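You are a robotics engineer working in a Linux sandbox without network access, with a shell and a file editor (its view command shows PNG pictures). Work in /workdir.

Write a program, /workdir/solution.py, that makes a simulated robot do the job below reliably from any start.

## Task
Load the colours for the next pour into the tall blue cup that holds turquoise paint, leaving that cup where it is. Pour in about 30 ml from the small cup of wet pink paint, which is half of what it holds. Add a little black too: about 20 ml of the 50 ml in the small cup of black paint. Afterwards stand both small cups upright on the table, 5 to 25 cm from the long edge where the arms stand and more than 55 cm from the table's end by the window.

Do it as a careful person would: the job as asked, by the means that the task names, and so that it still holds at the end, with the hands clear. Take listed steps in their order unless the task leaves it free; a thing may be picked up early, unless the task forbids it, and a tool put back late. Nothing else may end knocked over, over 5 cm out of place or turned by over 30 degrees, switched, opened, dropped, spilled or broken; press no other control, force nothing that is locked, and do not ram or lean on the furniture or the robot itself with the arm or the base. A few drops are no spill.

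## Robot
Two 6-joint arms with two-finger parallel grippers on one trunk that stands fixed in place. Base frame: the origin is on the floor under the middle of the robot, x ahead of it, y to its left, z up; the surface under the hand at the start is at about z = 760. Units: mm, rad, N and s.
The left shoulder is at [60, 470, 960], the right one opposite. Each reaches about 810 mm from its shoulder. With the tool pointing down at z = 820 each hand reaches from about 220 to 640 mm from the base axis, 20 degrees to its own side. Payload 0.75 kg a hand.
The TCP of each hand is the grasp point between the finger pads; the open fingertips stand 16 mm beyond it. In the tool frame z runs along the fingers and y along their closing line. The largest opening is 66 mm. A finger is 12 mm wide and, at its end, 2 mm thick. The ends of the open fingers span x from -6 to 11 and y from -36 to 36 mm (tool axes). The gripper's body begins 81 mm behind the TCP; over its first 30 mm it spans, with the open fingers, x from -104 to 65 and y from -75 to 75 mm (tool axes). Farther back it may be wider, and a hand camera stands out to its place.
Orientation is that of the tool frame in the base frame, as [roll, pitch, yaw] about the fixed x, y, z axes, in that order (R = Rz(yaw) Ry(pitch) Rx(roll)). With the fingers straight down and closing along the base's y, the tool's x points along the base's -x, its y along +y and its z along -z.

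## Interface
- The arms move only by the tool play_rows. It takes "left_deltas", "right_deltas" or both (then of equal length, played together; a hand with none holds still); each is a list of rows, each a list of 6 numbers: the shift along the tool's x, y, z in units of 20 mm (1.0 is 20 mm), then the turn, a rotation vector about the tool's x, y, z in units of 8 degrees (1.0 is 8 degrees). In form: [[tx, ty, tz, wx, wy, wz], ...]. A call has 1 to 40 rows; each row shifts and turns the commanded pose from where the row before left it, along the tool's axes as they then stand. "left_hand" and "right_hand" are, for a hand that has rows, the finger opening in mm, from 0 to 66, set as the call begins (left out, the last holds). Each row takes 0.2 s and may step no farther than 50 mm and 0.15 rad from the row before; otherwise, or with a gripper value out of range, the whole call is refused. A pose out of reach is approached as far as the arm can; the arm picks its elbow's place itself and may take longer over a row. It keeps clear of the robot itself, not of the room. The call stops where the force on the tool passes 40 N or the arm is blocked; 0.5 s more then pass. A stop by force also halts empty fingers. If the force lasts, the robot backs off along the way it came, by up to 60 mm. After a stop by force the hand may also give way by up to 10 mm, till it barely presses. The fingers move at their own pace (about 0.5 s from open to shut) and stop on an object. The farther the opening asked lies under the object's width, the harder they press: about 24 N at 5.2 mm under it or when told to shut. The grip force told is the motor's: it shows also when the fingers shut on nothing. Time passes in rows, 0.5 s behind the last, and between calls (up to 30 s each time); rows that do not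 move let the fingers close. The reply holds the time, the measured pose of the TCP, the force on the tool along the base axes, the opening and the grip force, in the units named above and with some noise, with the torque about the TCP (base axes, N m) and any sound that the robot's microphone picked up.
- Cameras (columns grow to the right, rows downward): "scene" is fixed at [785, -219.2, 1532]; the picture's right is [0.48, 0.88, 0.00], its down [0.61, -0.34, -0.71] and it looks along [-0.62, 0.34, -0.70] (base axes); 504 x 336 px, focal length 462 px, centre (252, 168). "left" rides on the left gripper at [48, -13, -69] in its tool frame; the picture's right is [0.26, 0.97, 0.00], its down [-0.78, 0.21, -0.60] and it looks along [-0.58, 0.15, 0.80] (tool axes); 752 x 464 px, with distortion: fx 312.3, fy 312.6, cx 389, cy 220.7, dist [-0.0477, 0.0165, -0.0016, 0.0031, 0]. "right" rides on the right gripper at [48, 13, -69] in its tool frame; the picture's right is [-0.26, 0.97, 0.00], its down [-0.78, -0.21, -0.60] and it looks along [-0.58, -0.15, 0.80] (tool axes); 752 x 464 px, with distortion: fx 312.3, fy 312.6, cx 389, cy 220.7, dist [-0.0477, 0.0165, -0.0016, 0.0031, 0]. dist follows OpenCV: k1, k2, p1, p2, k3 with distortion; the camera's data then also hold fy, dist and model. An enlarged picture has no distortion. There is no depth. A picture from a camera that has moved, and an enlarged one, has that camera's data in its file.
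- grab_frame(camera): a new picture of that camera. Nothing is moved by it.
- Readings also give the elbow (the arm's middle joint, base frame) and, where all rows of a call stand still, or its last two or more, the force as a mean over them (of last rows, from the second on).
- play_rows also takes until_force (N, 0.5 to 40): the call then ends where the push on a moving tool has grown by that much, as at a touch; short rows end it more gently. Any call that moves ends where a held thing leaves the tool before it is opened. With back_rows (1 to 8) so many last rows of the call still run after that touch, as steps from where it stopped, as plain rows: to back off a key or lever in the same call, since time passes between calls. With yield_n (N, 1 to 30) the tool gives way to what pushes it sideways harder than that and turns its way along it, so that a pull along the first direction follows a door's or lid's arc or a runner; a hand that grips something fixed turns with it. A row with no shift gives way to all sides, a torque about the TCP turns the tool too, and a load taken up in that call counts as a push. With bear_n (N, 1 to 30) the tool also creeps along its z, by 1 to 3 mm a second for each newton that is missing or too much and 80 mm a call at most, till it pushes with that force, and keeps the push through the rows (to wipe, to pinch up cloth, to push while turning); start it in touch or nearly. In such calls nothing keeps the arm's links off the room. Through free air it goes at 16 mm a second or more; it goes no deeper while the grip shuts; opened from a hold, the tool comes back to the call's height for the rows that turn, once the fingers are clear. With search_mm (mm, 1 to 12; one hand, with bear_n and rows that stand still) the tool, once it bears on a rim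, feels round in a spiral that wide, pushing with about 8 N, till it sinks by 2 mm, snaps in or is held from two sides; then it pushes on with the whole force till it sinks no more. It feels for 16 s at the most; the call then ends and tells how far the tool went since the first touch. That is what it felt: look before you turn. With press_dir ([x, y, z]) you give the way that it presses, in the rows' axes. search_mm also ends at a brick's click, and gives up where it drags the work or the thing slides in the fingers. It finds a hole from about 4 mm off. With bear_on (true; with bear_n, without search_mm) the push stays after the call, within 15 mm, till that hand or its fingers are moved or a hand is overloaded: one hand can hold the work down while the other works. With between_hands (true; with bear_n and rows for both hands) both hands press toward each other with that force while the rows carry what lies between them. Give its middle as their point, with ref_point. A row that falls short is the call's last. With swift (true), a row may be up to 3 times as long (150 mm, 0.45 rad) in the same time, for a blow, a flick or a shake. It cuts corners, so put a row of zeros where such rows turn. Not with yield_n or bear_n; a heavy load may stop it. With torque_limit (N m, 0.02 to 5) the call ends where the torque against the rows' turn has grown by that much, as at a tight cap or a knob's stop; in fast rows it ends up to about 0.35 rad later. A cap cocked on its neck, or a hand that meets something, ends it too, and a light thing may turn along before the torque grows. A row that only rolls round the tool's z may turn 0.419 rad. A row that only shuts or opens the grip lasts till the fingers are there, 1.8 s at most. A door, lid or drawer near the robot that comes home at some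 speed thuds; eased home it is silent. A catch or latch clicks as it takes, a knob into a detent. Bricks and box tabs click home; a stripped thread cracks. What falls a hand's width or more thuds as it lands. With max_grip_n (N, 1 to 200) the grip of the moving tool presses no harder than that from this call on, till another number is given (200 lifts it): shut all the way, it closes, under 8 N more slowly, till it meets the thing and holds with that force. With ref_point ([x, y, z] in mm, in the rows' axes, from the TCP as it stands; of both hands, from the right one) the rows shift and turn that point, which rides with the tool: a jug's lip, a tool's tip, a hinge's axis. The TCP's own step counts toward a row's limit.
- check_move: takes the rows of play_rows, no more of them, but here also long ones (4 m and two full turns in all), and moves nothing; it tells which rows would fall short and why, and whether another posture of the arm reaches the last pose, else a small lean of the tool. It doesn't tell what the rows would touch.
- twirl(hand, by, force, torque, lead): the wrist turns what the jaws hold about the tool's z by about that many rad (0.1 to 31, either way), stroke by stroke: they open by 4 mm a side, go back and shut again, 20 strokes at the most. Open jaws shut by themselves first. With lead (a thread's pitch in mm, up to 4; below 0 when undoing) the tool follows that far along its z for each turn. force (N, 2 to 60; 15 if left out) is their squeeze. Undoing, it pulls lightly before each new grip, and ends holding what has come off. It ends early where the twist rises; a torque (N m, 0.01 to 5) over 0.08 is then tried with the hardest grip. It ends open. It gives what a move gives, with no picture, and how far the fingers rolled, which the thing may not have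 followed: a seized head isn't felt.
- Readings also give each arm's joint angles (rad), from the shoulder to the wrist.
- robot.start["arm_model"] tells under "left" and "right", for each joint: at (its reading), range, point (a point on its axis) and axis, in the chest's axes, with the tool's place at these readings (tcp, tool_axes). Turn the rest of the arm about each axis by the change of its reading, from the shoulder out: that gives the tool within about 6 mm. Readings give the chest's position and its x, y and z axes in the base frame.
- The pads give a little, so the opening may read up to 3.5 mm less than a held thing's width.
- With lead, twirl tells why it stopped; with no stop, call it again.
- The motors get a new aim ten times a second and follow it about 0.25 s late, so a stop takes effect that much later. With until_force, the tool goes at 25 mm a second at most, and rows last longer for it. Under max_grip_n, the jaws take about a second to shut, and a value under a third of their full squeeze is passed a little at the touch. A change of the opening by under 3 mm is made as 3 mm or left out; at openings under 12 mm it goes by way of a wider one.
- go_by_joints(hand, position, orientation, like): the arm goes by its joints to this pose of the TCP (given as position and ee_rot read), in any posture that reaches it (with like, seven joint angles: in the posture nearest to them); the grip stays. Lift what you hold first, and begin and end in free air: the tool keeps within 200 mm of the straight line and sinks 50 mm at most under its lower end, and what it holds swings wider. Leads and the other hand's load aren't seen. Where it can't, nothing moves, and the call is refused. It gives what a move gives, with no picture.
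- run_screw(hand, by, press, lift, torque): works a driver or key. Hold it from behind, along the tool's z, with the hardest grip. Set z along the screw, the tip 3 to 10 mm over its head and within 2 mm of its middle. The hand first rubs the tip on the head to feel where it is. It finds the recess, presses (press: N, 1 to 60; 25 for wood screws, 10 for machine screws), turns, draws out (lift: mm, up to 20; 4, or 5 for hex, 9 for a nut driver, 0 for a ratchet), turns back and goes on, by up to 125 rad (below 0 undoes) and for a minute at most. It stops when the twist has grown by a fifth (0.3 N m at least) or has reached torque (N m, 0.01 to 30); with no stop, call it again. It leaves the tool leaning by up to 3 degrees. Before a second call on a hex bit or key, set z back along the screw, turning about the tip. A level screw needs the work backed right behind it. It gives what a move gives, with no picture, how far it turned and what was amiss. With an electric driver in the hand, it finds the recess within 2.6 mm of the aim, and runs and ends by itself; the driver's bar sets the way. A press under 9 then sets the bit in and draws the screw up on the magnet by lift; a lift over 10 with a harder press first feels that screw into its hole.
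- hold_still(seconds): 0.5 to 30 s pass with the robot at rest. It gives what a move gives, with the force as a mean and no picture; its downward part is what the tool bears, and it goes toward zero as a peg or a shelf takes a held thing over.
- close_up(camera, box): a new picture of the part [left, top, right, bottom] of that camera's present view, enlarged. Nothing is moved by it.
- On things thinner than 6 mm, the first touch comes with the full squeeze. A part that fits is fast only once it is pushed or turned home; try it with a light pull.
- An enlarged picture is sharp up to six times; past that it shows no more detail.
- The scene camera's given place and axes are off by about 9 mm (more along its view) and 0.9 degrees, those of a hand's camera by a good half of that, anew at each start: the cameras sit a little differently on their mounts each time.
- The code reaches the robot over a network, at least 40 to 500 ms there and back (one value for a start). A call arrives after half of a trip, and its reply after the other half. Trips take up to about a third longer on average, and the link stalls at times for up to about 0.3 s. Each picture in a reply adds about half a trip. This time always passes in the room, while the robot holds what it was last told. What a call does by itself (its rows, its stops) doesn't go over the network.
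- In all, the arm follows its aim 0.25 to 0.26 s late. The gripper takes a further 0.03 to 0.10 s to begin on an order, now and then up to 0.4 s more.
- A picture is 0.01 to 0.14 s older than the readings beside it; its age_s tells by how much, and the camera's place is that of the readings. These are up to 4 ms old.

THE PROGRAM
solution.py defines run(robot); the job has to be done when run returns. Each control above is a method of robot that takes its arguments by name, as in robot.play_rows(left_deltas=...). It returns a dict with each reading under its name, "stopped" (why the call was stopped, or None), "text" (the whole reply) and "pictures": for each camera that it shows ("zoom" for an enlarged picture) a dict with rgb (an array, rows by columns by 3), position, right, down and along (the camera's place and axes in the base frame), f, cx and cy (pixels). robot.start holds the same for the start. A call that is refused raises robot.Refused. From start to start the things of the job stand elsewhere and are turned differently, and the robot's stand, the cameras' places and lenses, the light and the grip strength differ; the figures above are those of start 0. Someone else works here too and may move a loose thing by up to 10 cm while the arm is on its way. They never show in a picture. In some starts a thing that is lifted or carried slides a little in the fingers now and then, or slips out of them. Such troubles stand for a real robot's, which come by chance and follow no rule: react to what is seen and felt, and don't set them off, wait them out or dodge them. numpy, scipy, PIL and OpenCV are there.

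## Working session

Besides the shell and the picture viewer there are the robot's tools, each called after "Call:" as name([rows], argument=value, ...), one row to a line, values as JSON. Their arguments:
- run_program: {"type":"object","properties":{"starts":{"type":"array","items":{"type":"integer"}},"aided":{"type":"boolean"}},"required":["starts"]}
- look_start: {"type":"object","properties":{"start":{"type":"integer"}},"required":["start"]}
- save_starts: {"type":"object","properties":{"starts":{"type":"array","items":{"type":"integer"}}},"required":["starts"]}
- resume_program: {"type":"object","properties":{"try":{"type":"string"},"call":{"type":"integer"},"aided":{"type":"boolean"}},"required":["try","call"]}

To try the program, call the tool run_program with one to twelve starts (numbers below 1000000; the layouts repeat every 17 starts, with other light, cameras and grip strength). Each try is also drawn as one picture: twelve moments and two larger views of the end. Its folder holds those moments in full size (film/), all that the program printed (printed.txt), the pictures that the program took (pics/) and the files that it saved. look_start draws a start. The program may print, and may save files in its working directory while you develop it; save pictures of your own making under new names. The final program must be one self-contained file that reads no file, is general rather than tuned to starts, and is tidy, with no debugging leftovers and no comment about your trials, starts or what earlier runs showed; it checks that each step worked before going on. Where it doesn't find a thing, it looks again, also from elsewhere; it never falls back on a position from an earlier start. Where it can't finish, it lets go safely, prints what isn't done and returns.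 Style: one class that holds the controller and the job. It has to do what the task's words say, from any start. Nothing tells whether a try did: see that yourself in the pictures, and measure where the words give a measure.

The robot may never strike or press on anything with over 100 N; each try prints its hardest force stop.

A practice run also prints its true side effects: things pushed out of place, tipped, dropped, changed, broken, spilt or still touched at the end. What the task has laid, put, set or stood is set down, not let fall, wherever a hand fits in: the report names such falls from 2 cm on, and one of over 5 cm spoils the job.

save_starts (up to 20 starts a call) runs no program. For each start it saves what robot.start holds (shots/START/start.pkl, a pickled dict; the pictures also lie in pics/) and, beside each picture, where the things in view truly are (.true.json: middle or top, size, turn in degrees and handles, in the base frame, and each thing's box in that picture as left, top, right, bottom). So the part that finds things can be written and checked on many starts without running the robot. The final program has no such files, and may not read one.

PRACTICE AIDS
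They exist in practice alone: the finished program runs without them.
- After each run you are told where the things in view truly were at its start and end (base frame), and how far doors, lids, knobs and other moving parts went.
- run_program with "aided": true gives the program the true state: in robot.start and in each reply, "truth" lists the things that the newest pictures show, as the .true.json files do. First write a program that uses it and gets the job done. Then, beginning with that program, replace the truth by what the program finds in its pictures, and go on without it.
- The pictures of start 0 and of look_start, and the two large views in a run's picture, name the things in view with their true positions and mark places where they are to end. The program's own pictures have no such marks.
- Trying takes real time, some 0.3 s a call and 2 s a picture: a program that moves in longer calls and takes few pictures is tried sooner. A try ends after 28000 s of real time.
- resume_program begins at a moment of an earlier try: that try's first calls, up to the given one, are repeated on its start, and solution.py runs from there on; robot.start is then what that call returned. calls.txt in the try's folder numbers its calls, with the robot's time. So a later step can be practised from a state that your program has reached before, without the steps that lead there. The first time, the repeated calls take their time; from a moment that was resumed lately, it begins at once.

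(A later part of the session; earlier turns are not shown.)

```bash
cd /workdir; sed -n 420,880p dev/core.py
```

```text
        for reach in reaches:
            edges = [self.edges_near(view, image, curve, reach) for image, curve in zip(images, curves)]
            found, normals, weight = map(np.array, zip(*edges))
            if usable is not None:
                weight = weight * self.lookup(usable, found)

            def misses(x):
                return ((self.project(view, np.array(loops(x))) - found) * normals).sum(-1)

            values = least_squares(lambda x: np.append(misses(x) * weight, (x - start) / slack), values,
                                   loss="cauchy", f_scale=0.8, x_scale=slack, max_nfev=20).x
            curves = loops(values)
        hits = (np.abs(misses(values)) < 1.5) & (weight > 0.3)
        return values, hits.mean(1) / np.maximum(self.within(view, found).mean(1), 0.6)

    # ------------------------------------------------------------------ cups in pictures

    def tint(self, view, kind):
        """Where the picture has a cup's colour; the black paint's cup and the mixing cup are white."""
        r, g, b = np.moveaxis(self.blur(view.image, 0.8) + 4, -1, 0)
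        pink = (r > 1.25 * g) & (b > 1.05 * g) & (r > b)
        blue = (b > 1.35 * r) & (g > 1.08 * r)
        return {"pink": pink, "blue": blue}.get(kind, ~pink & ~blue & (r < 1.4 * b)).astype(np.float32)

    def spot(self, view, kind, around, span):
        """The likeliest rim of a standing cup within a span of a place: how sure it is (0 to 1), and its middle."""
        top, foot, height = CUPS[kind]
        step = max(top / 14, span / 250)
        middles = around + self.grid(*[np.arange(-span, span + 1, step)] * 2, [0])
        middles = middles[self.within(view, self.project(view, middles))]
        if self.table is not None:
            middles = middles[np.abs(self.on_table(middles)[:, 1] - 230) < 260]
        for other in set(self.rims) - {kind}:
            sight, rim = self.unit(middles - view.place), self.rims[other]
            middles = middles[np.linalg.norm(np.cross(sight, rim - view.place), axis=1) > 0.8 * CUPS[other][0]]
        tint = self.tint(view, kind)
        fill = self.lookup(tint, self.project(view, self.ring(middles, 0.8 * top, 8))).mean(-1)
        middles = middles[fill > 0.3]
        if not len(middles):
            return 0.0, around
        pixel = np.linalg.norm(middles.mean(0) - view.place) / view.focal[0]
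        field = self.edge_field(view, max(0.7, 0.4 * step / pixel), 1.5)
        middles = middles[np.argsort(-self.loop_score(view, field, self.ring(middles, top)).mean(-1))[:300]]
        sight = self.unit(middles - view.place)
        middles = np.concatenate([middles + sight * farther for farther in (-16, -8, 0, 8, 16)])
        rim = self.loop_score(view, field, self.ring(middles, top)).mean(-1)
        fill = self.lookup(tint, self.project(view, self.ring(middles, 0.8 * top, 16))).mean(-1)
        beyond = self.project(view, self.ring(middles, 1.5 * top, 16))
        if kind in ("pink", "blue"):
            score = 0.6 * rim + 0.4 * (fill - 0.5 * self.lookup(tint, beyond).mean(-1))
        else:
            alone = self.lookup(self.bare(view, self.front_strip()), beyond).mean(-1)
            score = 0.55 * rim + 0.25 * alone + 0.3 * self.contents(view, field, kind, middles) - 0.3 * (1 - fill)
        sight = middles[score.argmax()] - view.place
        return score.max(), view.place + sight * (around[2] - view.place[2]) / sight[2]

    def contents(self, view, field, kind, middles):
        """How clearly the paint's edge, or an empty cup's floor, shows through these rims."""
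        top, _, height = CUPS[kind]
        best = np.zeros(len(middles))
        for depth in np.arange(0.25, 0.8, 0.03) * height if kind == "black" else [height]:
            loops = self.ring(middles - depth * UP, self.bore(kind, depth))
            share = depth / (view.place[2] - loops[..., 2:])
            shown = np.linalg.norm(loops + share * (view.place - loops) - middles[:, None], axis=-1) < 0.85 * top
            best = np.maximum(best, (self.loop_score(view, field, loops) * shown).sum(1) / np.maximum(shown.sum(1), 10))
        return best

    def sharp_edges(self, view):
        """The picture with its soft shading taken out."""
        return SimpleNamespace(**{**vars(view), "image": view.image - self.blur(view.image, SHADING)})

    def fit_rim(self, view, kind, rim, frame, span, oval=0.0):
        """Finds a rim near where it is expected: its middle, and the share of it that was seen.

        The paint's edge looks like a rim that is farther away, so the nearer of two rings is preferred.
        """
        view, radius = self.sharp_edges(view), CUPS[kind][0] - WALL / 2
        pixel = np.linalg.norm(rim - view.place) / view.focal[0]
        step = max(span / 11, pixel)

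        def loop(x, count=96):
            return [x[:3] + self.ring(np.zeros(3), radius, count) * [1 + x[3], 1 - x[3], 1] @ frame.T]

        shifts = self.grid(*[np.arange(-span, span + 0.1, step)] * 2, np.arange(-16, 16.1, 2)) @ frame.T
        field = self.edge_field(view, max(1, 0.5 * step / pixel), 1.0)
        score = self.loop_score(view, field, shifts[:, None] + loop(np.append(rim, oval), 32)[0]).mean(-1)
        score += NEARER * shifts @ frame[:, 2]
        reaches = np.maximum(np.array([1.5, 0.8, 0.3]) * step / pixel, [4, 3, 2])
        smooth, fits = self.blur(view.image, 1.0), []
        for _ in range(4):
            best = score.argmax()
            score[np.linalg.norm(shifts - shifts[best], axis=1) < 2.1 * step] = -1
            values, hits = self.fit_loops(view, [smooth], loop, np.append(rim + shifts[best], oval),
                                          np.array([5, 5, 5, 0.02]), reaches)
            fits.append((values[:3], hits[0]))
        return max(fits, key=lambda fit: fit[1] + NEARER * fit[0] @ frame[:, 2])

    def paint_shade(self, view, kind, rim):
        """The picture as one channel that is brighter on the paint than on the wall, with the glints taken out."""
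        disc = cv2.getStructuringElement(cv2.MORPH_ELLIPSE, (15, 15))
        shade = np.log(cv2.morphologyEx(self.blur(view.image.mean(-1), 0.7), cv2.MORPH_OPEN, disc) + 20)
        if kind == "black":
            return self.blur(-100 * shade, 1.0)
        red, green, _ = np.moveaxis(view.image, -1, 0)
        clipped = min(3 * np.mean(self.lookup(red, self.project(view, self.ring(rim, 0.5 * CUPS[kind][0]))) > 245), 1)
        return self.blur(100 * (clipped * shade + (1 - clipped) * np.log(np.maximum(red - 0.18 * green, 20))), 1.0)

    def fit_paint(self, view, kind, rim, frame, oval, angles):
        """Fits a small cup's rim, and the paint's edge at these angles. Their sizes tell how deep the paint lies."""
        top, _, height = CUPS[kind]
        circle, shore = self.ring(np.zeros(3), 1.0, len(angles)), self.heading(angles) * [1 + oval, 1 - oval, 1]

        def loops(x):
            middle, lean, depth, rim_oval = x[:3], x[3:5], x[5], x[6]
            return [middle + (top - WALL / 2) * circle * [1 + rim_oval, 1 - rim_oval, 1] @ frame.T,
                    middle + (depth * np.append(lean, -1) + self.bore(kind, depth) * shore) @ frame.T]

        shade = self.paint_shade(view, kind, rim)
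        rise = np.stack([cv2.Sobel(shade, -1, 1, 0), cv2.Sobel(shade, -1, 0, 1)], -1) / 8
        step = 1.5 * np.linalg.norm(rim - height / 2 * UP - view.place) / view.focal[0]
        shifts = self.grid(*[np.arange(-6, 6.01, step)] * 2, [0])
        options = []
        for depth in np.arange(0.2 * height, 0.9 * height, 1.5 * step):
            start = np.array([*rim, 0, 0, depth, oval])
            edge = loops(start)[1]
            pixels = self.project(view, edge[::2])
            moves = self.project(view, edge.mean(0) + shifts) - self.project(view, edge.mean(0))
            inward = (self.lookup(rise, pixels + moves[:, None]) * self.normals(pixels)).sum(-1)
            score = np.tanh(inward / 4).mean(-1)
            options.append((score.max(), start, edge + shifts[score.argmax()]))
        sure, start, edge = max(options, key=lambda option: option[0])
        values, _ = self.fit_loops(view, [self.blur(self.sharp_edges(view).image, 1.0), shade], loops, start,
                                   np.array([5, 5, 5, 0.1, 0.1, 3, 0.02]), (4, 3, 2.5), [loops(start)[0], edge])
        return SimpleNamespace(rim=values[:3], axis=frame @ self.unit(np.append(-values[3:5], 1)), sure=sure,
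                               paint=self.volume(kind, values[5]), edge=loops(values)[1])

    def jagged(self, view, edge):
        """Whether the paint is more uneven along its edge than the grain of the wall outside explains."""
        pixels = self.project(view, edge)
        across = pixels + self.normals(pixels) * np.arange(-10, 10, 0.5)[:, None, None]
        strip = self.sample(view.image.mean(-1), across[:, 2:-2])
        bumps = np.abs(gaussian_filter(strip, 1.5, order=(0, 2)))[:, 4:-4]
        contrast = abs(np.median(strip[24:30] - strip[10:16]))
        return np.median(bumps[18:].max(0)) > 1.3 * (np.median(bumps[:14].max(0)) + contrast / 150)

    def read_cup(self, view, kind, rim, frame, span, oval=0.0, wet_side=None):
        """A small upright cup from close above: its rim's middle, its axis and its paint; None if not seen clearly.

        Pink paint looks less where it blends into the wet wall, and while it is unsettled and domed.
        """
        rim, seen = self.fit_rim(view, kind, rim, frame, span, oval)
        if seen < SEEN:
            return None
        cup = self.fit_paint(view, kind, rim, frame, oval, np.linspace(0, 2 * np.pi, 128, endpoint=False))
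        if kind == "pink" and wet_side is not None:
            angles = wet_side + np.linspace(WET_ARC / 2, 2 * np.pi - WET_ARC / 2, 128)
            dry = self.fit_paint(view, kind, rim, frame, oval, angles)
            cup.paint = max(cup.paint, dry.paint) * (1 + DOMED * self.jagged(view, dry.edge))
        return cup if cup.sure > SEEN else None

    def held(self, grip):
        """The held cup's rim and frame, by the hand's reading."""
        place, axes = self.pose(grip.hand)
        frame = axes @ grip.axes.T
        return place - frame @ grip.place, frame

    def blue_beside(self, grip, view):
        """The blue cup's rim from the arc that shows beside the held cup, or None."""
        rim, frame = self.held(grip)
        outline = self.project(view, rim + self.ring(np.zeros(3), CUPS[grip.kind][0] + 1.5) @ frame.T)
        free = cv2.fillPoly(np.ones(view.image.shape[:2], np.uint8), [np.int32(outline)], 0)
        tint, radius = self.tint(view, "blue"), CUPS["blue"][0]
        middles = self.rims["blue"] + self.grid(*[np.arange(-120, 121, 2.5)] * 2, [0])
        inner, outer = (self.project(view, self.ring(middles, radius + off, 72)) for off in (-3, 3))
        shown = np.all([self.within(view, pixels) & self.lookup(free, pixels) for pixels in (inner, outer)], 0)
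        arc = ((self.lookup(tint, inner) - self.lookup(tint, outer)) * shown).mean(-1)
        values, hits = self.fit_loops(view, [self.blur(view.image, 1.0)], lambda x: [self.ring(x, radius, 144)],
                                      middles[arc.argmax()], np.array([5, 5, 1.5]), (6, 4, 2), usable=free)
        return values if min(arc.max(), hits[0]) > 0.15 else None

    # ------------------------------------------------------------------ the table

    def on_table(self, points):
        """Distances along the long edge, away from the window, and in from that edge."""
        return (points - self.table.origin) @ self.table.axes.T

    def from_table(self, places):
        return self.table.origin + np.asarray(places) @ self.table.axes

    def bare(self, view, patch):
        """Where the picture has the colour of the table top, which most of a patch of points lies on."""
        colours = np.log(self.blur(view.image, 1.0) + 6)
        light = colours.mean(-1)
        hue = np.stack([colours[..., 0] - colours[..., 2], colours[..., 1] - light], -1)
        pixels = self.project(view, patch)
        pixels = pixels[self.within(view, pixels)]
        pixels = pixels[np.abs(self.lookup(hue, pixels)).max(-1) < 0.3]
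        if len(pixels) < 10:
            return np.zeros_like(light)
        lights = self.lookup(light, pixels)
        pixels = pixels[lights > np.percentile(lights, 90) - 0.25]
        darker = np.median(self.lookup(light, pixels)) - light
        tinge = np.linalg.norm((hue - np.median(self.lookup(hue, pixels), 0)) * [1, 2], axis=-1)
        return (np.clip(3.5 - np.abs(darker) / 0.15, 0, 1) * np.clip(3 - tinge / 0.04, 0, 1)).astype(np.float32)

    def find_edge(self, view, rim):
        """Sets the table's long edge from the line between its top and the floor, on the robot's side of a cup."""
        foot = np.append(rim[:2], TABLE_Z)
        bare = self.bare(view, foot + self.grid(*[np.arange(-200, 201, 10.0)] * 2, [0]))
        best = (0.0, 0.0, 0.0)
        distances, spread = np.arange(-20, 520, 2.0), np.arange(-600, 601, 15.0)
        for angle in np.radians(np.arange(-70, 70.1, 0.5)):
            points = foot + self.grid(-distances, spread) @ self.heading([angle, angle + np.pi / 2])
            pixels = self.project(view, points).reshape(len(distances), -1, 2)
            seen, top = self.within(view, pixels), self.lookup(bare, pixels)
            inner, outer = slice(0, -20), slice(20, None)
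            step = np.minimum(top[inner], top[7:-13]) - np.maximum(top[13:-7], top[outer])
            length = 15 * (np.maximum(step, -0.2) * seen[inner] * seen[outer]).sum(1)
            length = np.convolve(length, np.ones(5) / 5, "same")
            best = max(best, (length.max(), angle, distances[length.argmax() + 10]))
        length, angle, distance = best
        if length > 150:
            self.table = SimpleNamespace(origin=foot - distance * self.heading(angle), end=0.0,
                                         axes=self.heading([angle + np.pi / 2, angle]))

    def lookout(self, along):
        """A hand's pictures of a stretch of the table, from high over its edge."""
        offsets = self.grid(np.arange(-500, 501, 50.0), np.arange(-160, 101, 40.0))
        places = self.from_table(offsets + [along, 0])
        aim = self.from_table([along, 280]) - places
        axes = self.turn(2, np.arctan2(aim[:, 1], aim[:, 0])) @ self.turn(1, np.pi)
        places[:, 2] = LOOKOUT_Z
        options = []
        for hand in self.shoulder:
            ease = self.ease(SimpleNamespace(hand=hand, branch=1, kind=None), places[:, None], axes[:, None], False)
            merit = np.minimum(ease, 0.6) - np.hypot(*(offsets + [0, 80]).T) / 300
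            options += [(merit[i], hand, i) for i in np.flatnonzero((ease > 0.2) & (places[:, 0] > 40))]
        for _, hand, i in sorted(options, reverse=True)[:40:8]:
            try:
                self.make_way(hand)
                self.swing(hand, places[i], axes[i])
                return self.align(self.pan(hand))
            except RuntimeError as trouble:
                print(f"Looking from another place, as {trouble}.")
        return []

    def pan(self, hand):
        place, axes = self.pose(hand)
        views = []
        for angle in PANS:
            if angle:
                self.follow(hand, place, self.turn(2, angle) @ axes, spin=40.0)
            views.append(self.look(hand))
        return views

    def align(self, views):
        """Turns a hand's pictures so that the cups known already lie where they show them."""
        seen, known = list(0.03 * np.eye(3)), list(0.03 * np.eye(3))
        for view, kind in itertools.product(views, set(self.rims) - {"white"}):
            sight = self.rims[kind] - view.place
            sure, rim = self.spot(view, kind, self.rims[kind], 0.13 * (sight @ sight) / abs(sight[2]))
            if sure > SURE:
                seen.append(self.unit(rim - view.place))
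                known.append(self.unit(sight))
        turn = Rotation.align_vectors(known, seen)[0]
        for view in views if turn.magnitude() < 0.16 else []:
            view.axes = view.axes @ turn.as_matrix().T
        return views

    def find_cups(self, views, kinds):
        """Notes those of the cups that some picture shows clearly."""
        for kind in kinds:
            around = np.array([450.0, 0.0, TABLE_Z + CUPS[kind][2]])
            sure, rim = max((self.spot(view, kind, around, 850) for view in views), key=lambda s: s[0], default=(0, 0))
            if sure > SURE - 0.1 * (kind == "white"):
                self.rims[kind] = rim

    def front_strip(self):
        return self.from_table(self.grid(np.arange(-900, 601, 20.0), np.arange(30, 400, 20.0)))

    def flat(self, view):
        """Where the picture shows the table top or the blue cloth on it."""
        r, g, b = np.moveaxis(self.blur(view.image, 0.8), -1, 0)
        cloth = cv2.morphologyEx(((b > 1.75 * r) & (b > 1.4 * g)).astype(np.uint8), cv2.MORPH_CLOSE, np.ones((9, 9)))
        return (self.bare(view, self.front_strip()) > 0.7) | (cloth > 0)

    def find_end(self, view):
        """The table's end by the window, a line across it with table on the near side only: its length and place."""
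        flat = self.flat(view)
        alongs, inwards = np.arange(-1500, -100, 3.0), np.arange(20, 700, 10.0)
        best = (0.0, 0.0)
        for skew in np.arange(-0.1, 0.101, 0.01):
            places = self.grid(alongs, inwards)
            places[:, 0] += skew * (places[:, 1] - 150)
            pixels = self.project(view, self.from_table(places)).reshape(len(alongs), -1, 2)
            seen = self.within(view, pixels)
            top = self.lookup(flat, pixels) & seen
            length = 10 * (top[7:] & top[5:-2] & ~top[2:-5] & ~top[:-7] & seen[:-7]).sum(1)
            beyond = np.convolve(top.mean(1), np.ones(70) / 70)[:len(length)]
            length = np.convolve(length * np.clip(1 - 3 * beyond, 0, 1), np.ones(3) / 3, "same")
            best = max(best, (length.max(), alongs[length.argmax()] + 10.5))
        return best

    def map_clutter(self, views):
        """Maps how tall things may be: up to the first layer where some picture shows flat table behind them."""
        def disc(diameter):
            return cv2.getStructuringElement(cv2.MORPH_ELLIPSE, (int(diameter / MAP_CELL),) * 2)

        def broad(cells):
            return cv2.morphologyEx(cells.astype(np.uint8), cv2.MORPH_OPEN, disc(35))

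        places = MAP_CORNER + MAP_CELL * self.grid(*map(np.arange, MAP_SHAPE)).reshape(*MAP_SHAPE, 2)
        points, free = self.from_table(places), places[..., 1] < 30
        for kind, rim in self.rims.items():
            free |= np.linalg.norm((points - rim)[..., :2], axis=-1) < CUPS[kind][0] + 25
        covered, hidden = np.array([~free] * (len(LAYERS) - 1)), np.zeros(MAP_SHAPE, np.uint8)
        for view in views:
            flat, sight = self.flat(view), view.place - points
            steep, behind = self.unit(sight)[..., 2] > 0.42, np.zeros(MAP_SHAPE, bool)
            for kind, rim in self.rims.items():
                for height in np.linspace(0, CUPS[kind][2], 5):
                    passing = points + sight * height / sight[..., 2:]
                    behind |= np.linalg.norm((passing - rim)[..., :2], axis=-1) < CUPS[kind][0] + 5
            hidden |= behind & steep
            for layer, height in zip(covered, LAYERS):
                pixels = self.project(view, points + height * UP)
                clear = steep & self.within(view, pixels) & self.lookup(flat, pixels) & ~(behind & (height == 0))
                layer &= cv2.dilate(broad(~clear), disc(25)) > 0
        covered = np.logical_and.accumulate(covered)
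        covered[:-1] &= cv2.dilate(hidden, disc(35)) == 0    # what is low there is taken for the cups themselves
        self.clutter = [(height, MAP_CELL * cv2.distanceTransform(1 - broad(layer), cv2.DIST_L2, 5))
                        for height, layer in zip(LAYERS[1:], covered)]

    # ------------------------------------------------------------------ planning

    @staticmethod
    def hand_balls(opening):
        """The gripper as balls in the tool frame: x, y, z, radius. The fingers come first."""
        finger = [(1, 12, 5), (5, -5, 9), (10, -28, 14), (16, -52, 20), (14, -72, 20)]
        balls = [(PAD_MIDDLE, side * (opening / 2 + out), z, r) for side in (-1, 1) for out, z, r in finger]
        balls += [(x, y, -96, 20) for x in (-18, 25) for y in (-57, -20, 20, 57)]
        balls += [(48, 0, -82, 24), (-82, -10, -104, 26), (-82, 10, -104, 26), (-45, 0, -130, 28),
                  (0, 0, -140, 40), (0, 0, -WRIST, 40)]
        return np.array(balls, float)

    def cup_balls(self, grip):
        """The held cup's wall as small balls in the tool frame."""
        top, foot, height = CUPS[grip.kind]
        share, angle = self.grid(np.linspace(0, 1, 4), np.arange(12) * np.pi / 6).T
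        wall = (top + (foot - top) * share)[:, None] * self.heading(angle) - np.outer(share * height, UP)
        return np.column_stack([(wall - grip.place) @ grip.axes, np.ones(len(wall))])

    def planned_grip(self, kind, hand, slope, branch):
        """A grip: the tool's place and axes in the cup's frame, whose origin is the rim's middle."""
        c, s = np.cos(slope), np.sin(slope)
        axes = np.array([[s, 0, c], [0, -1, 0], [c, 0, -s]])
        return SimpleNamespace(kind=kind, hand=hand, branch=branch, axes=axes,
                               place=np.array([GRIP_PAST_MIDDLE, 0, -GRIP_DEPTH]) - PAD_MIDDLE * axes[:, 0])

    @staticmethod
    def holding(grip, rims, frames):
        """Tool poses that put the cup's rim and frame there."""
        places = rims + frames @ grip.place
        return places, np.broadcast_to(frames @ grip.axes, places.shape + (3,))

    def room(self, points, radii, ignore):
        """How far these balls stay from the robot's stand, the cups and the clutter."""
        gap = np.linalg.norm(np.maximum(np.maximum(STAND[0] - points, points - STAND[1]), 0), axis=-1)
        posts = [(rim, CUPS[kind][0]) for kind, rim in self.rims.items() if kind not in ignore]
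        posts += [(shoulder, 100.0) for shoulder in self.shoulder.values()]
        for top, radius in posts:
            aside = np.hypot(points[..., 0] - top[0], points[..., 1] - top[1]) - radius
            gap = np.minimum(gap, np.hypot(np.maximum(aside, 0), np.maximum(points[..., 2] - top[2], 0)))
        cells = (self.on_table(points) - MAP_CORNER)[..., ::-1] / MAP_CELL
        for height, aside in self.clutter:
            gap = np.minimum(gap, np.hypot(self.lookup(aside, cells), np.maximum(points[..., 2] - TABLE_Z - height, 0)))
        return (gap - radii).min(-1)

    def ease(self, grip, places, axes, loaded, ignore=()):
        """How comfortable paths (..., poses) are: under 0 impossible, 1 with room to spare everywhere."""
        q = self.inverse(grip.hand, places, axes, grip.branch)
        free = np.minimum(q - self.limits[0], self.limits[1] - q).min(-1)
        ease = np.minimum((free - 0.08) / 0.35, (np.abs(q[..., 4]) - 0.18) / 0.35)
        ease = np.minimum(ease, (q[..., 2] - LEAN - 0.25) / 0.5).min(-1)
        ease = np.where(np.abs(np.diff(q, axis=-2)).max((-1, -2), initial=0) > 1.6, -1.0, ease)
        possible = ease > 0
        balls = np.vstack([self.hand_balls(54), self.cup_balls(grip)]) if loaded else self.hand_balls(OPEN)
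        places, axes = places[possible], axes[possible]
        wrist = places - WRIST * axes[..., 2]
        elbow = self.forward(grip.hand, q[possible])[2]
        forearm = wrist[..., None, :] + np.array([[0.2], [0.4], [0.6]]) * (elbow - wrist)[..., None, :]
        points = np.concatenate([places[..., None, :] + balls[:, :3] @ np.swapaxes(axes, -1, -2), forearm], -2)
        gap = self.room(points, np.append(balls[:, 3], [30] * 3), (grip.kind, *ignore)).min(-1)
        ease[possible] = np.minimum(ease[possible], np.maximum((gap - 6) / 30, -0.5))
        return np.minimum(ease, 1 + 0.1 * (ease - 1))

    def approach(self, grip, rim, yaw):
        """Poses of the open hand on its way to a standing cup, from high over it to round it."""
        frames = self.turn(2, yaw)[..., None, :, :]
        places, axes = self.holding(grip, rim[..., None, :] + (frames @ STAGES[..., None])[..., 0], frames)
        reach = (places - WRIST * axes[..., 2] - self.shoulder[grip.hand])[..., HIGH, :]
        out = np.linalg.norm(reach[..., :2], axis=-1, keepdims=True)
        excess = np.maximum(out - np.sqrt(550**2 - reach[..., 2:]**2), 0)
        places[..., HIGH, :2] -= reach[..., :2] / out * excess
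        return places, axes

    def carry(self, grip, start, yaw, end, end_yaw):
        """Poses that take an upright cup from one place and yaw to another at carrying height."""
        share = np.linspace(0, 1, 9)
        rims = start + share[:, None] * (end - start)
        rims[:, 2] = TABLE_Z + CARRY_HEIGHT + CUPS[grip.kind][2]
        return self.holding(grip, rims, self.turn(2, yaw + share * self.wrap(end_yaw - yaw)))

    def pouring(self, grip, yaw, side, tilts):
        """Poses that tilt the cup over the blue one; side is the lip's angle in the cup's frame."""
        lip = CUPS[grip.kind][0] * self.heading(side)
        balls = np.vstack([self.hand_balls(54), self.cup_balls(grip)])
        frames = self.turn(1, TILTS) @ self.turn(2, -side)
        points = (grip.place + balls[:, :3] @ grip.axes.T - lip) @ np.swapaxes(frames, 1, 2)
        aside = np.maximum(np.hypot(points[..., 0] + LIP_PAST_MIDDLE, points[..., 1]) - CUPS["blue"][0] - 5, 0)
        over = (balls[:, 3] + POUR_GAP)**2 - aside**2
        heights = np.where(over > 0, np.sqrt(np.abs(over)) - points[..., 2], 0).max(1)
        heights = np.interp(tilts, TILTS, np.maximum.accumulate(heights[::-1])[::-1])
        way = np.asarray(yaw + side)[..., None]
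        frames = self.turn(2, way) @ self.turn(1, tilts) @ self.turn(2, -side)
        lips = self.rims["blue"] + LIP_PAST_MIDDLE * self.heading(way) + heights[:, None] * UP
        return self.holding(grip, lips - frames @ lip, frames)

    def pour_goals(self, grip, distance=PEEK_DISTANCE):
        """For each yaw, the best side to pour at, and the places beside the blue cup from which the hand sees it."""
        eases = np.array([self.ease(grip, *self.pouring(grip, YAWS, side, TILTS), True, ["blue"])
                          for side in POUR_SIDES])
        worths = -0.25 * POUR_SIDES**2
        best = np.where(eases > 0, np.sqrt(np.abs(eases)) + worths[:, None], -1).argmax(0)
        which, bearings = self.grid(np.arange(len(YAWS)), PEEK_BEARINGS).T
        yaws, best, which = YAWS[which.astype(int)], best[which.astype(int)], which.astype(int)
        over = np.append(self.rims["blue"][:2], TABLE_Z + CARRY_HEIGHT + CUPS[grip.kind][2])
        rims = over - np.linspace(distance, 30, 3)[:, None] * self.heading(yaws + bearings)[:, None]
        peek = self.ease(grip, *self.holding(grip, rims, self.turn(2, yaws)[:, None]), True)
        half_hidden = (bearings > 0) == (grip.hand == "left")    # by the finger nearer to the camera
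        return SimpleNamespace(rims=rims[:, 0], yaws=yaws, eases=np.minimum(eases[best, which], peek),
                               worths=worths[best] - 0.08 * half_hidden, sides=POUR_SIDES[best])

    def stand_goals(self, grip, rims, worths):
        """These places to stand a cup at, each at many yaws."""
        which, yaws = self.grid(np.arange(len(rims)), YAWS[::3]).T
        which = which.astype(int)
        return SimpleNamespace(rims=rims[which], yaws=yaws, worths=worths[which], sides=np.zeros(len(yaws)),
                               eases=self.ease(grip, *self.approach(grip, rims[which], yaws), False))

    def free_places(self, kind, step):
        """Places for a cup in the wanted strip, and their worth: well inside it, clear of the cups, and near."""
        home, least = self.rims[kind], self.table.end + FROM_END
        places = self.grid(least + np.arange(40, 700, step), np.arange(FROM_EDGE[0] + 25, FROM_EDGE[1] - 24, step))
        rims = self.from_table(places)
        rims[:, 2] = home[2]
        nearest = np.min([np.hypot(*(rims - rim)[:, :2].T) - CUPS[other][0] - CUPS[kind][0]
                          for other, rim in self.rims.items() if other != kind], 0)
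        worths = (0.6 * np.minimum((places[:, 0] - least) / 80, 1) + 0.4 * np.minimum(nearest / 70, 1)
                  + 0.4 * np.minimum((100 - np.abs(places[:, 1] - np.mean(FROM_EDGE))) / 50, 1)
                  - np.linalg.norm(rims - home, axis=1) / 2000)
```

```bash
cd /workdir; sed -n 880,1340p dev/core.py
```

```text
                  - np.linalg.norm(rims - home, axis=1) / 2000)
        return rims[nearest > 25], worths[nearest > 25]

    def plan_carry(self, grip, rim, yaws, eases, goals):
        """The best goal to carry a cup to from one of these yaws, or None."""
        worst = np.minimum(eases[:, None], goals.eases)
        turned = np.abs(self.wrap(goals.yaws - yaws[:, None]))
        merits = np.sqrt(np.abs(worst)) + 0.1 * (eases[:, None] + goals.eases) + goals.worths - 0.05 * turned
        starts, ends = np.nonzero(worst > 0)
        best = None
        for i, j in sorted(zip(starts, ends), key=lambda pair: -merits[pair])[:400]:
            if best and merits[i, j] <= best.merit:
                break
            places, axes = self.carry(grip, rim, yaws[i], goals.rims[j], goals.yaws[j])
            ease = min(self.ease(grip, places[None], axes[None], True)[0], worst[i, j])
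            merit = merits[i, j] - np.sqrt(worst[i, j]) + np.sqrt(abs(ease))
            if ease > 0 and (best is None or merit > best.merit):
                best = SimpleNamespace(merit=merit, ease=ease, grip=grip, yaw=yaws[i], goal=goals.rims[j],
                                       goal_yaw=goals.yaws[j], side=goals.sides[j])
        return best

    def plan_held(self, grip, goals):
        rim, frame = self.held(grip)
        return self.plan_carry(grip, rim, np.array([self.yaw_of(frame)]), np.ones(1), goals)

    def plan_pick(self, kind, rim, goals_of):
        """The best way to take up a cup that stands there, for the goals that a grip has; or None."""
        plans = []
        for hand, slope, branch in itertools.product(self.shoulder, GRIP_SLOPES, (1, -1)):
            grip = self.planned_grip(kind, hand, np.radians(slope), branch)
            eases = self.ease(grip, *self.approach(grip, rim, YAWS), False)
            plan = self.plan_carry(grip, rim, YAWS, eases, goals_of(grip)) if eases.max() > 0 else None
            if plan:
                plan.merit -= 0.01 * abs(slope - GRIP_SLOPES[0])
                plans.append(plan)
        return max(plans, key=lambda plan: plan.merit, default=None)

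    def handier_places(self, kind):
        """Places from which a cup is easy to pour, and how easy."""
        rims, _ = self.free_places(kind, 75.0)
        plans = [self.plan_pick(kind, rim, self.pour_goals) for rim in rims]
        merits = np.array([plan.merit if plan and plan.ease > 2 * TIGHT else 0.0 for plan in plans])
        return rims[merits > 0], merits[merits > 0]

    # ------------------------------------------------------------------ finding things

    def survey(self):
        """Finds the cups, the table's edge and end, and what stands in the way."""
        views = [self.view(self.robot.start["pictures"]["scene"], "scene")]
        for hand in (*self.shoulder, None):
            self.find_cups(views, [kind for kind in ("blue", "pink") if kind not in self.rims])
            for view, rim in itertools.product(views, list(self.rims.values())):
                if self.table is None:
                    self.find_edge(view, rim)
            if self.table is not None or hand is None:
                break
            self.park(hand)
            views += [self.look("scene"), *self.pan(hand)]
        if self.table is None:
            raise RuntimeError("the table's long edge wasn't found")
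        views += self.lookout(0)
        self.find_cups(views, [kind for kind in CUPS if kind not in self.rims])
        views += self.search()
        nearest = min(self.on_table(rim)[0] for rim in self.rims.values())
        self.table.end = nearest    # it is at least that far
        for toward in (300, 450, 150):
            views += self.lookout(nearest - toward)
            length, end = max(map(self.find_end, views[-len(PANS):]))
            if length > 300:
                self.table.end = end
                break
        self.map_clutter(views)

    def search(self):
        """Looks from more and more places until the three cups of the job are known. Returns the pictures."""
        views = []
        for along in (None, 0, -250, 250, -500, 500):
            if {"blue", *AMOUNTS} <= set(self.rims):
                break
            views += [self.look("scene")] if along is None else self.lookout(along)
            self.find_cups(views[-len(PANS):], [kind for kind in CUPS if kind not in self.rims])
        missing = {"blue", *AMOUNTS} - set(self.rims)
        if missing:
            raise RuntimeError(f"no standing {' or '.join(sorted(missing))} cup was found")
        return views

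    def sightings(self):
        """The rims of those standing cups of the job that the scene camera shows clearly."""
        view, rims = self.look("scene"), {}
        for kind in ("blue", *AMOUNTS):
            if self.grip is None or kind != self.grip.kind:
                sure, rim = self.spot(view, kind, self.rims[kind], 140)
                if sure > SURE + (-0.15 if np.linalg.norm(rim - self.rims[kind]) < NEAR else 0.05):
                    rims[kind] = rim
        return rims

    def notice_moves(self):
        """Notes the cups that the scene camera shows elsewhere than it last did. Returns those that have stayed."""
        stayed = set()
        for kind, rim in self.sightings().items():
            if kind in self.sighted and np.linalg.norm(rim - self.shift - self.sighted[kind]) < STEADY:
                stayed.add(kind)
            elif np.linalg.norm(rim - self.rims[kind]) > NEAR:
                self.rims[kind] = rim
            self.sighted[kind] = rim - self.shift
        return stayed

    def note(self, kind, rim):
        """Notes where a hand finds a cup. If it was seen nearly there, all that was seen is shifted to suit."""
        shift = rim - self.sighted.get(kind, self.rims[kind] - self.shift)
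        if np.hypot(*shift[:2]) > DISAGREEMENT:
            shift[:2] = self.shift[:2]
        change, self.shift = shift - self.shift, shift
        self.table.origin += change
        self.rims = {other: rim if other == kind else known + change for other, known in self.rims.items()}

    # ------------------------------------------------------------------ taking a cup

    def plan_next(self, kind):
        """How to take a cup and where to: to the blue cup, to a handier place for that, or to its final place."""
        rim = self.rims[kind]
        if self.lacking(kind) < CLOSE_ENOUGH:
            places, plan = self.free_places(kind, 25.0), None
        else:
            plan = self.plan_pick(kind, rim, self.pour_goals)
            if plan and plan.ease > TIGHT:
                return plan, True
            places = self.handier_places(kind)
        move = self.plan_pick(kind, rim, lambda grip: self.stand_goals(grip, *places)) if len(places[0]) else None
        if plan and (move is None or move.ease < 1.5 * plan.ease):
            return plan, True
        if move is None:
            raise RuntimeError(f"no hand can take the {kind} cup where it has to go")
        return move, False

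    def hover(self, kind):
        """Brings a hand over a cup, planning anew if it has been moved. Returns the plan and whether it pours."""
        for _ in range(3):
            self.notice_moves()
            plan, pours = self.plan_next(kind)
            grip, known = plan.grip, self.rims[kind]
            self.make_way(grip.hand)
            places, axes = self.approach(grip, known, plan.yaw)
            self.swing(grip.hand, places[HIGH], axes[HIGH], grip.branch)
            self.grip, grip.yaw, grip.home = grip, plan.yaw, known
            sure, rim = self.spot(self.look(grip.hand), kind, known, 150)
            if sure < SURE or np.linalg.norm(rim - known) < DISAGREEMENT:
                self.follow(grip.hand, places[LOW], axes[LOW])
                sure, rim = self.spot(self.look(grip.hand), kind, known, 130)
                if sure < SURE:
                    raise RuntimeError(f"the {kind} cup isn't where it was")
                if np.linalg.norm(rim - known) < DISAGREEMENT:
                    grip.home = rim
                    return plan, pours
            self.withdraw()
            self.rims[kind] = rim
        raise RuntimeError(f"the {kind} cup keeps moving")

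    def read_standing(self, grip, rim):
        """Finds the standing cup under the open hand, and by it how the hand truly leans."""
        hand, frame = grip.hand, self.turn(2, self.yaw_of(self.held(grip)[1]))
        view = self.look(hand)
        rim, seen = self.fit_rim(view, grip.kind, rim, frame, 16)
        if seen < SEEN:
            raise RuntimeError(f"the {grip.kind} cup doesn't stand under the hand")
        view = self.enlarge(hand, view, rim, 1.3 * CUPS[grip.kind][0])
        for _ in range(2):
            cup = self.read_cup(view, grip.kind, rim, frame, 3)
            if cup is None or cup.axis[2] < 0.98:
                raise RuntimeError(f"the {grip.kind} cup isn't seen standing upright")
            rim, frame = cup.rim, self.onto(frame[:, 2], cup.axis) @ frame
        upright, place = self.onto(cup.axis, UP), self.pose(hand)[0]
        self.level[hand] = upright @ self.level[hand]
        return place + upright @ (rim - place)

    def centre_over(self, grip):
        """Brings the open hand right over the cup, clear of its rim. Returns the rim's middle."""
        rim = grip.home
        for _ in range(4):
            places, axes = self.approach(grip, rim, grip.yaw)
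            self.follow(grip.hand, places[OVER], axes[OVER], speed=60.0)
            rim = self.read_standing(grip, rim)
            off = self.pose(grip.hand)[0] - self.approach(grip, rim, grip.yaw)[0][OVER]
            if np.linalg.norm(off) < 7:
                return rim
        raise RuntimeError(f"the hand doesn't get over the {grip.kind} cup")

    def surround(self, grip, rim):
        """Lowers the open fingers behind the cup and slides them round it by sight. Returns the rim's middle."""
        hand, frame = grip.hand, self.turn(2, grip.yaw)
        places, axes = self.approach(grip, rim, grip.yaw)
        self.follow(hand, places[BACK:AROUND], axes[BACK:AROUND], speed=45.0)
        self.settle(hand, places[BEHIND], axes[BEHIND])
        for short in (18, 0, 0, 0, 0):
            self.follow(hand, *self.holding(grip, rim - short * frame[:, 0], frame), speed=30.0)
            rim, seen = self.fit_rim(self.look(hand), grip.kind, rim, frame, 12)
            if seen < SEEN:
                raise RuntimeError(f"the {grip.kind} cup isn't between the fingers")
            if np.linalg.norm(self.held(grip)[0] - rim) < 4:
                break
        return rim

    def take(self, grip):
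        """Grips the cup that the hand is over and lifts it."""
        hand, kind, frame = grip.hand, grip.kind, self.turn(2, grip.yaw)
        rim = self.surround(grip, self.centre_over(grip))
        self.note(kind, rim)
        self.fingers(hand, 0, rows=7)
        if not self.holds(grip):
            raise RuntimeError(f"the fingers didn't get the {kind} cup")
        place, axes = self.pose(hand)
        grip.home, grip.place, grip.axes = rim, (place - rim) @ frame, frame.T @ axes
        self.follow(hand, *self.holding(grip, rim + 15 * UP, frame), speed=25.0)
        self.measure(grip)
        grip.first_place = grip.place
        places, axes = self.carry(grip, rim, grip.yaw, rim, grip.yaw)
        self.follow(hand, places[0], axes[0], speed=60.0)

    def holds(self, grip):
        return 2 * CUPS[grip.kind][1] - 4 < self.state[grip.hand + "_width"] < OPEN - 3

    def measure(self, grip):
        """Looks into the upright held cup. Notes where it has slid to, and returns its millilitres."""
        for _ in range(3):
            if not self.holds(grip):
                raise RuntimeError(f"the {grip.kind} cup has slipped out of the fingers")
            rim, frame = self.held(grip)
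            wet_side = self.wet_side.get(grip.kind)
            cup = self.read_cup(self.look(grip.hand), grip.kind, rim, frame, 13, SQUEEZED, wet_side)
            if cup is not None:
                grip.place = grip.place + (rim - cup.rim) @ frame
                if wet_side is None:    # the highest reading counts, as glints make the paint look less
                    self.held_at_first[grip.kind] = max(self.held_at_first[grip.kind], cup.paint)
                return cup.paint
            self.wait(1.5)
        raise RuntimeError(f"the {grip.kind} cup isn't seen clearly in the fingers")

    def measure_at_rest(self, grip):
        """The millilitres in the held cup after pouring, once the paint has run down the wall and come to rest."""
        readings = []
        for seconds in (10, 8, 10, 12):
            self.wait(seconds)
            readings.append(self.measure(grip))
            if len(readings) > 1 and abs(readings[-1] - readings[-2]) < 0.4:
                break
        return max(readings[-2:])

    # ------------------------------------------------------------------ pouring

    def lacking(self, kind):
        return AMOUNTS[kind] - self.poured[kind]

    def go(self, grip, rim, yaw):
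        """Carries the upright cup to over a place."""
        start, frame = self.held(grip)
        self.follow(grip.hand, *self.carry(grip, start, self.yaw_of(frame), rim, yaw))

    def find_blue(self, grip):
        """Carries the cup to the blue one and looks where that is, from farther aside if need be. Returns the plan."""
        looked_at, distance = None, PEEK_DISTANCE
        for _ in range(6):
            self.notice_moves()
            plan = self.plan_held(grip, self.pour_goals(grip, distance))
            if plan is None:
                raise RuntimeError("the blue cup is out of this grip's reach")
            if looked_at is not None and abs(self.wrap(plan.goal_yaw - looked_at)) < 0.3:
                return plan
            self.go(grip, plan.goal, plan.goal_yaw)
            known, blue = self.rims["blue"], self.blue_beside(grip, self.look(grip.hand))
            if blue is None:
                looked_at, distance = None, distance + 45
            else:
                self.note("blue", np.append(blue[:2], known[2]))
                looked_at, distance = plan.goal_yaw if np.linalg.norm(blue - known) < NEAR else None, PEEK_DISTANCE
        raise RuntimeError("the blue cup isn't under the hand")

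    def tip(self, grip, plan, begins, tilt):
        """Tilts the cup to short of where the paint begins to run, gently on to the full tilt, and back upright.

        Returns the tilt reached, or None if the cup slid on the way and so wasn't tilted all the way.
        """
        def way(start, end):
            return self.pouring(grip, plan.goal_yaw, plan.side, np.linspace(start, end, 7))

        before = min(begins, tilt) - np.radians(6)
        self.follow(grip.hand, *way(0, before), speed=60.0, spin=20.0)
        rim, frame = self.held(grip)
        found, seen = self.fit_rim(self.look(grip.hand), grip.kind, rim, frame, 6, SQUEEZED)
        steady = seen > SEEN and np.linalg.norm((found - rim) @ frame / [3, 3, 6]) < 1
        if steady:
            self.wet_side[grip.kind] = plan.side
            self.follow(grip.hand, *way(before, tilt), speed=40.0, spin=8.0)
            self.wait(2.0)
        reached = np.arccos(self.held(grip)[1][2, 2])
        self.follow(grip.hand, *way(reached, 0), speed=60.0, spin=20.0)
        return reached if steady else None

    def pour(self, grip):
        """Pours in rounds. The first stops short, and each tells how much extra tilt the thick paint needs."""
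        kind, plan, extra = grip.kind, None, -CAUTION
        for _ in range(ROUNDS):
            if plan is None or "blue" not in self.notice_moves():
                plan = self.find_blue(grip)
                beside = self.rims["blue"] - CUPS[kind][0] * self.heading(plan.goal_yaw + plan.side)
                self.go(grip, beside, plan.goal_yaw)
                self.measure(grip)
            place, slid = grip.place, grip.place - grip.first_place
            if np.hypot(*slid[:2]) > 7 or abs(slid[2]) > 11:
                raise RuntimeError(f"the {kind} cup has slid too far in the fingers")
            full = self.held_at_first[kind]
            tilt = self.tilt_keeping(kind, full - AMOUNTS[kind]) + extra
            if tilt > TILTS[-1]:
                break
            reached = self.tip(grip, plan, self.tilt_keeping(kind, full - self.poured[kind]), tilt)
            left = self.measure_at_rest(grip)
            self.poured[kind] = self.held_at_first[kind] - left
            print(f"The {kind} cup holds {left:.0f} of its {self.held_at_first[kind]:.0f} ml.")
            if self.lacking(kind) < CLOSE_ENOUGH:
                return
            if reached is not None:
                extra = max(reached - self.tilt_keeping(kind, left), extra + np.radians(0.7))
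            if np.hypot(*(grip.place - place)[:2]) > 2.5:
                extra -= CAUTION
        raise RuntimeError(f"the {kind} paint didn't run as it should")

    # ------------------------------------------------------------------ setting a cup down

    def put_down(self, grip, rim, yaw):
        """Stands the upright held cup at a place, takes the hand away and sees that the cup stands there."""
        hand, frame = grip.hand, self.turn(2, yaw)
        self.go(grip, rim, yaw)
        self.follow(hand, *self.holding(grip, rim + 30 * UP, frame), speed=70.0)
        try:
            self.measure(grip)
        except RuntimeError as trouble:
            print(f"Setting the cup down without a look, as {trouble}.")
        self.follow(hand, *self.holding(grip, rim + np.outer([8, -4], UP), frame), speed=18.0)
        self.rims[grip.kind] = rim = np.append(self.held(grip)[0][:2], rim[2])
        self.sighted.pop(grip.kind, None)
        self.withdraw(up_to=OVER)
        self.rims[grip.kind][:2] = self.read_standing(grip, rim)[:2]
        self.withdraw()

    def put_away(self, grip):
        """Stands the held cup where it is wanted or, if this grip can't, back where it stood."""
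        self.notice_moves()
        plan = self.plan_held(grip, self.stand_goals(grip, *self.free_places(grip.kind, 25.0)))
        self.put_down(grip, *((plan.goal, plan.goal_yaw) if plan else (grip.home, grip.yaw)))

    def withdraw(self, up_to=HIGH):
        """Opens the hand and backs it up out of the cups' way."""
        grip = self.grip
        if self.state[grip.hand + "_width"] < OPEN - 1:
            self.fingers(grip.hand, OPEN)
        rim, frame = self.held(grip)
        rim[2] = min(rim[2], grip.home[2] + 20)
        places, axes = self.approach(grip, rim, self.yaw_of(frame))
        for stage in range(BEHIND, up_to - 1, -1):
            if places[stage, 2] > self.pose(grip.hand)[0][2] - 3:
                self.follow(grip.hand, places[stage], axes[stage], speed=40.0 if stage > LOW else 100.0)
        if up_to == HIGH:
            self.grip = None

    def recover(self):
        """After trouble: stands a cup that is still held back where it was, and takes the hands away."""
        grip = self.grip
        if grip is not None and self.holds(grip):
            rim, frame = self.held(grip)
            if rim[2] > grip.home[2] + 25:
                rim[2] = TABLE_Z + CARRY_HEIGHT + CUPS[grip.kind][2]
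                self.follow(grip.hand, *self.holding(grip, rim, self.onto(frame[:, 2], UP) @ frame), speed=60.0)
                self.put_down(grip, grip.home, grip.yaw)
            else:
                self.follow(grip.hand, *self.holding(grip, np.append(rim[:2], grip.home[2] - 2), frame), speed=18.0)
        if self.grip is not None:
            self.withdraw()
        for hand in self.shoulder:
            self.park(hand)

    # ------------------------------------------------------------------ the job

    def in_place(self, kind):
        if kind not in self.rims or not self.clutter:
            return False
        along, inward = self.on_table(self.rims[kind])
        return along - self.table.end > FROM_END + 20 and FROM_EDGE[0] + 10 < inward < FROM_EDGE[1] - 10

    def undone(self):
        """The cups that still have to be poured from or stood in place."""
        return [kind for kind in AMOUNTS if self.lacking(kind) >= CLOSE_ENOUGH or not self.in_place(kind)]

    def handle(self, kind):
        """Takes a cup, pours from it if that is due and can be done from there, and stands it down."""
        plan, pours = self.hover(kind)
        self.take(plan.grip)
        if pours:
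            self.pour(plan.grip)
            self.put_away(plan.grip)
        else:
            self.put_down(plan.grip, plan.goal, plan.goal_yaw)

    def advance(self, afresh):
        """Handles the next cup, if one is left. Returns whether the job is then seen to be done."""
        if afresh:
            self.recover()
            self.rims = {kind: rim for kind, rim in self.rims.items() if kind == "white"}
        if self.clutter:
            self.search()
        else:
            self.survey()
        if self.undone():
            self.handle(self.undone()[0])
        if self.undone():
            return False
        self.recover()
        seen = self.sightings()
        self.rims.update(seen)
        if not afresh and not set(AMOUNTS) <= set(seen):
            return self.advance(afresh=True)
        return not self.undone()

    def work(self):
        """Does the job, going on from what it finds after any trouble, until the same trouble keeps coming."""
        troubles, afresh = [], False
        for _ in range(ATTEMPTS):
            try:
                if self.advance(afresh):
                    break
                afresh = False
            except RuntimeError as trouble:
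                print(f"Trouble: {trouble}.")
                troubles.append(str(trouble))
                afresh = True
                if troubles.count(troubles[-1]) == 3:
                    break
        self.let_go()
        self.report()

    def let_go(self):
        for _ in range(3):
            try:
                return self.recover()
            except RuntimeError as trouble:
                print(f"Trouble in letting go: {trouble}.")
        print("Not done: the hands aren't clear.")

    def report(self):
        for kind, amount in AMOUNTS.items():
            print(f"Poured {self.poured[kind]:.0f} ml of {kind} paint.")
            if abs(self.lacking(kind)) > 0.2 * amount:
                print(f"Not done: it should be about {amount:.0f} ml.")
            if not self.in_place(kind):
                print(f"Not done: the {kind} cup isn't seen standing where it is wanted.")


def run(robot):
    PaintLoader(robot).work()
```

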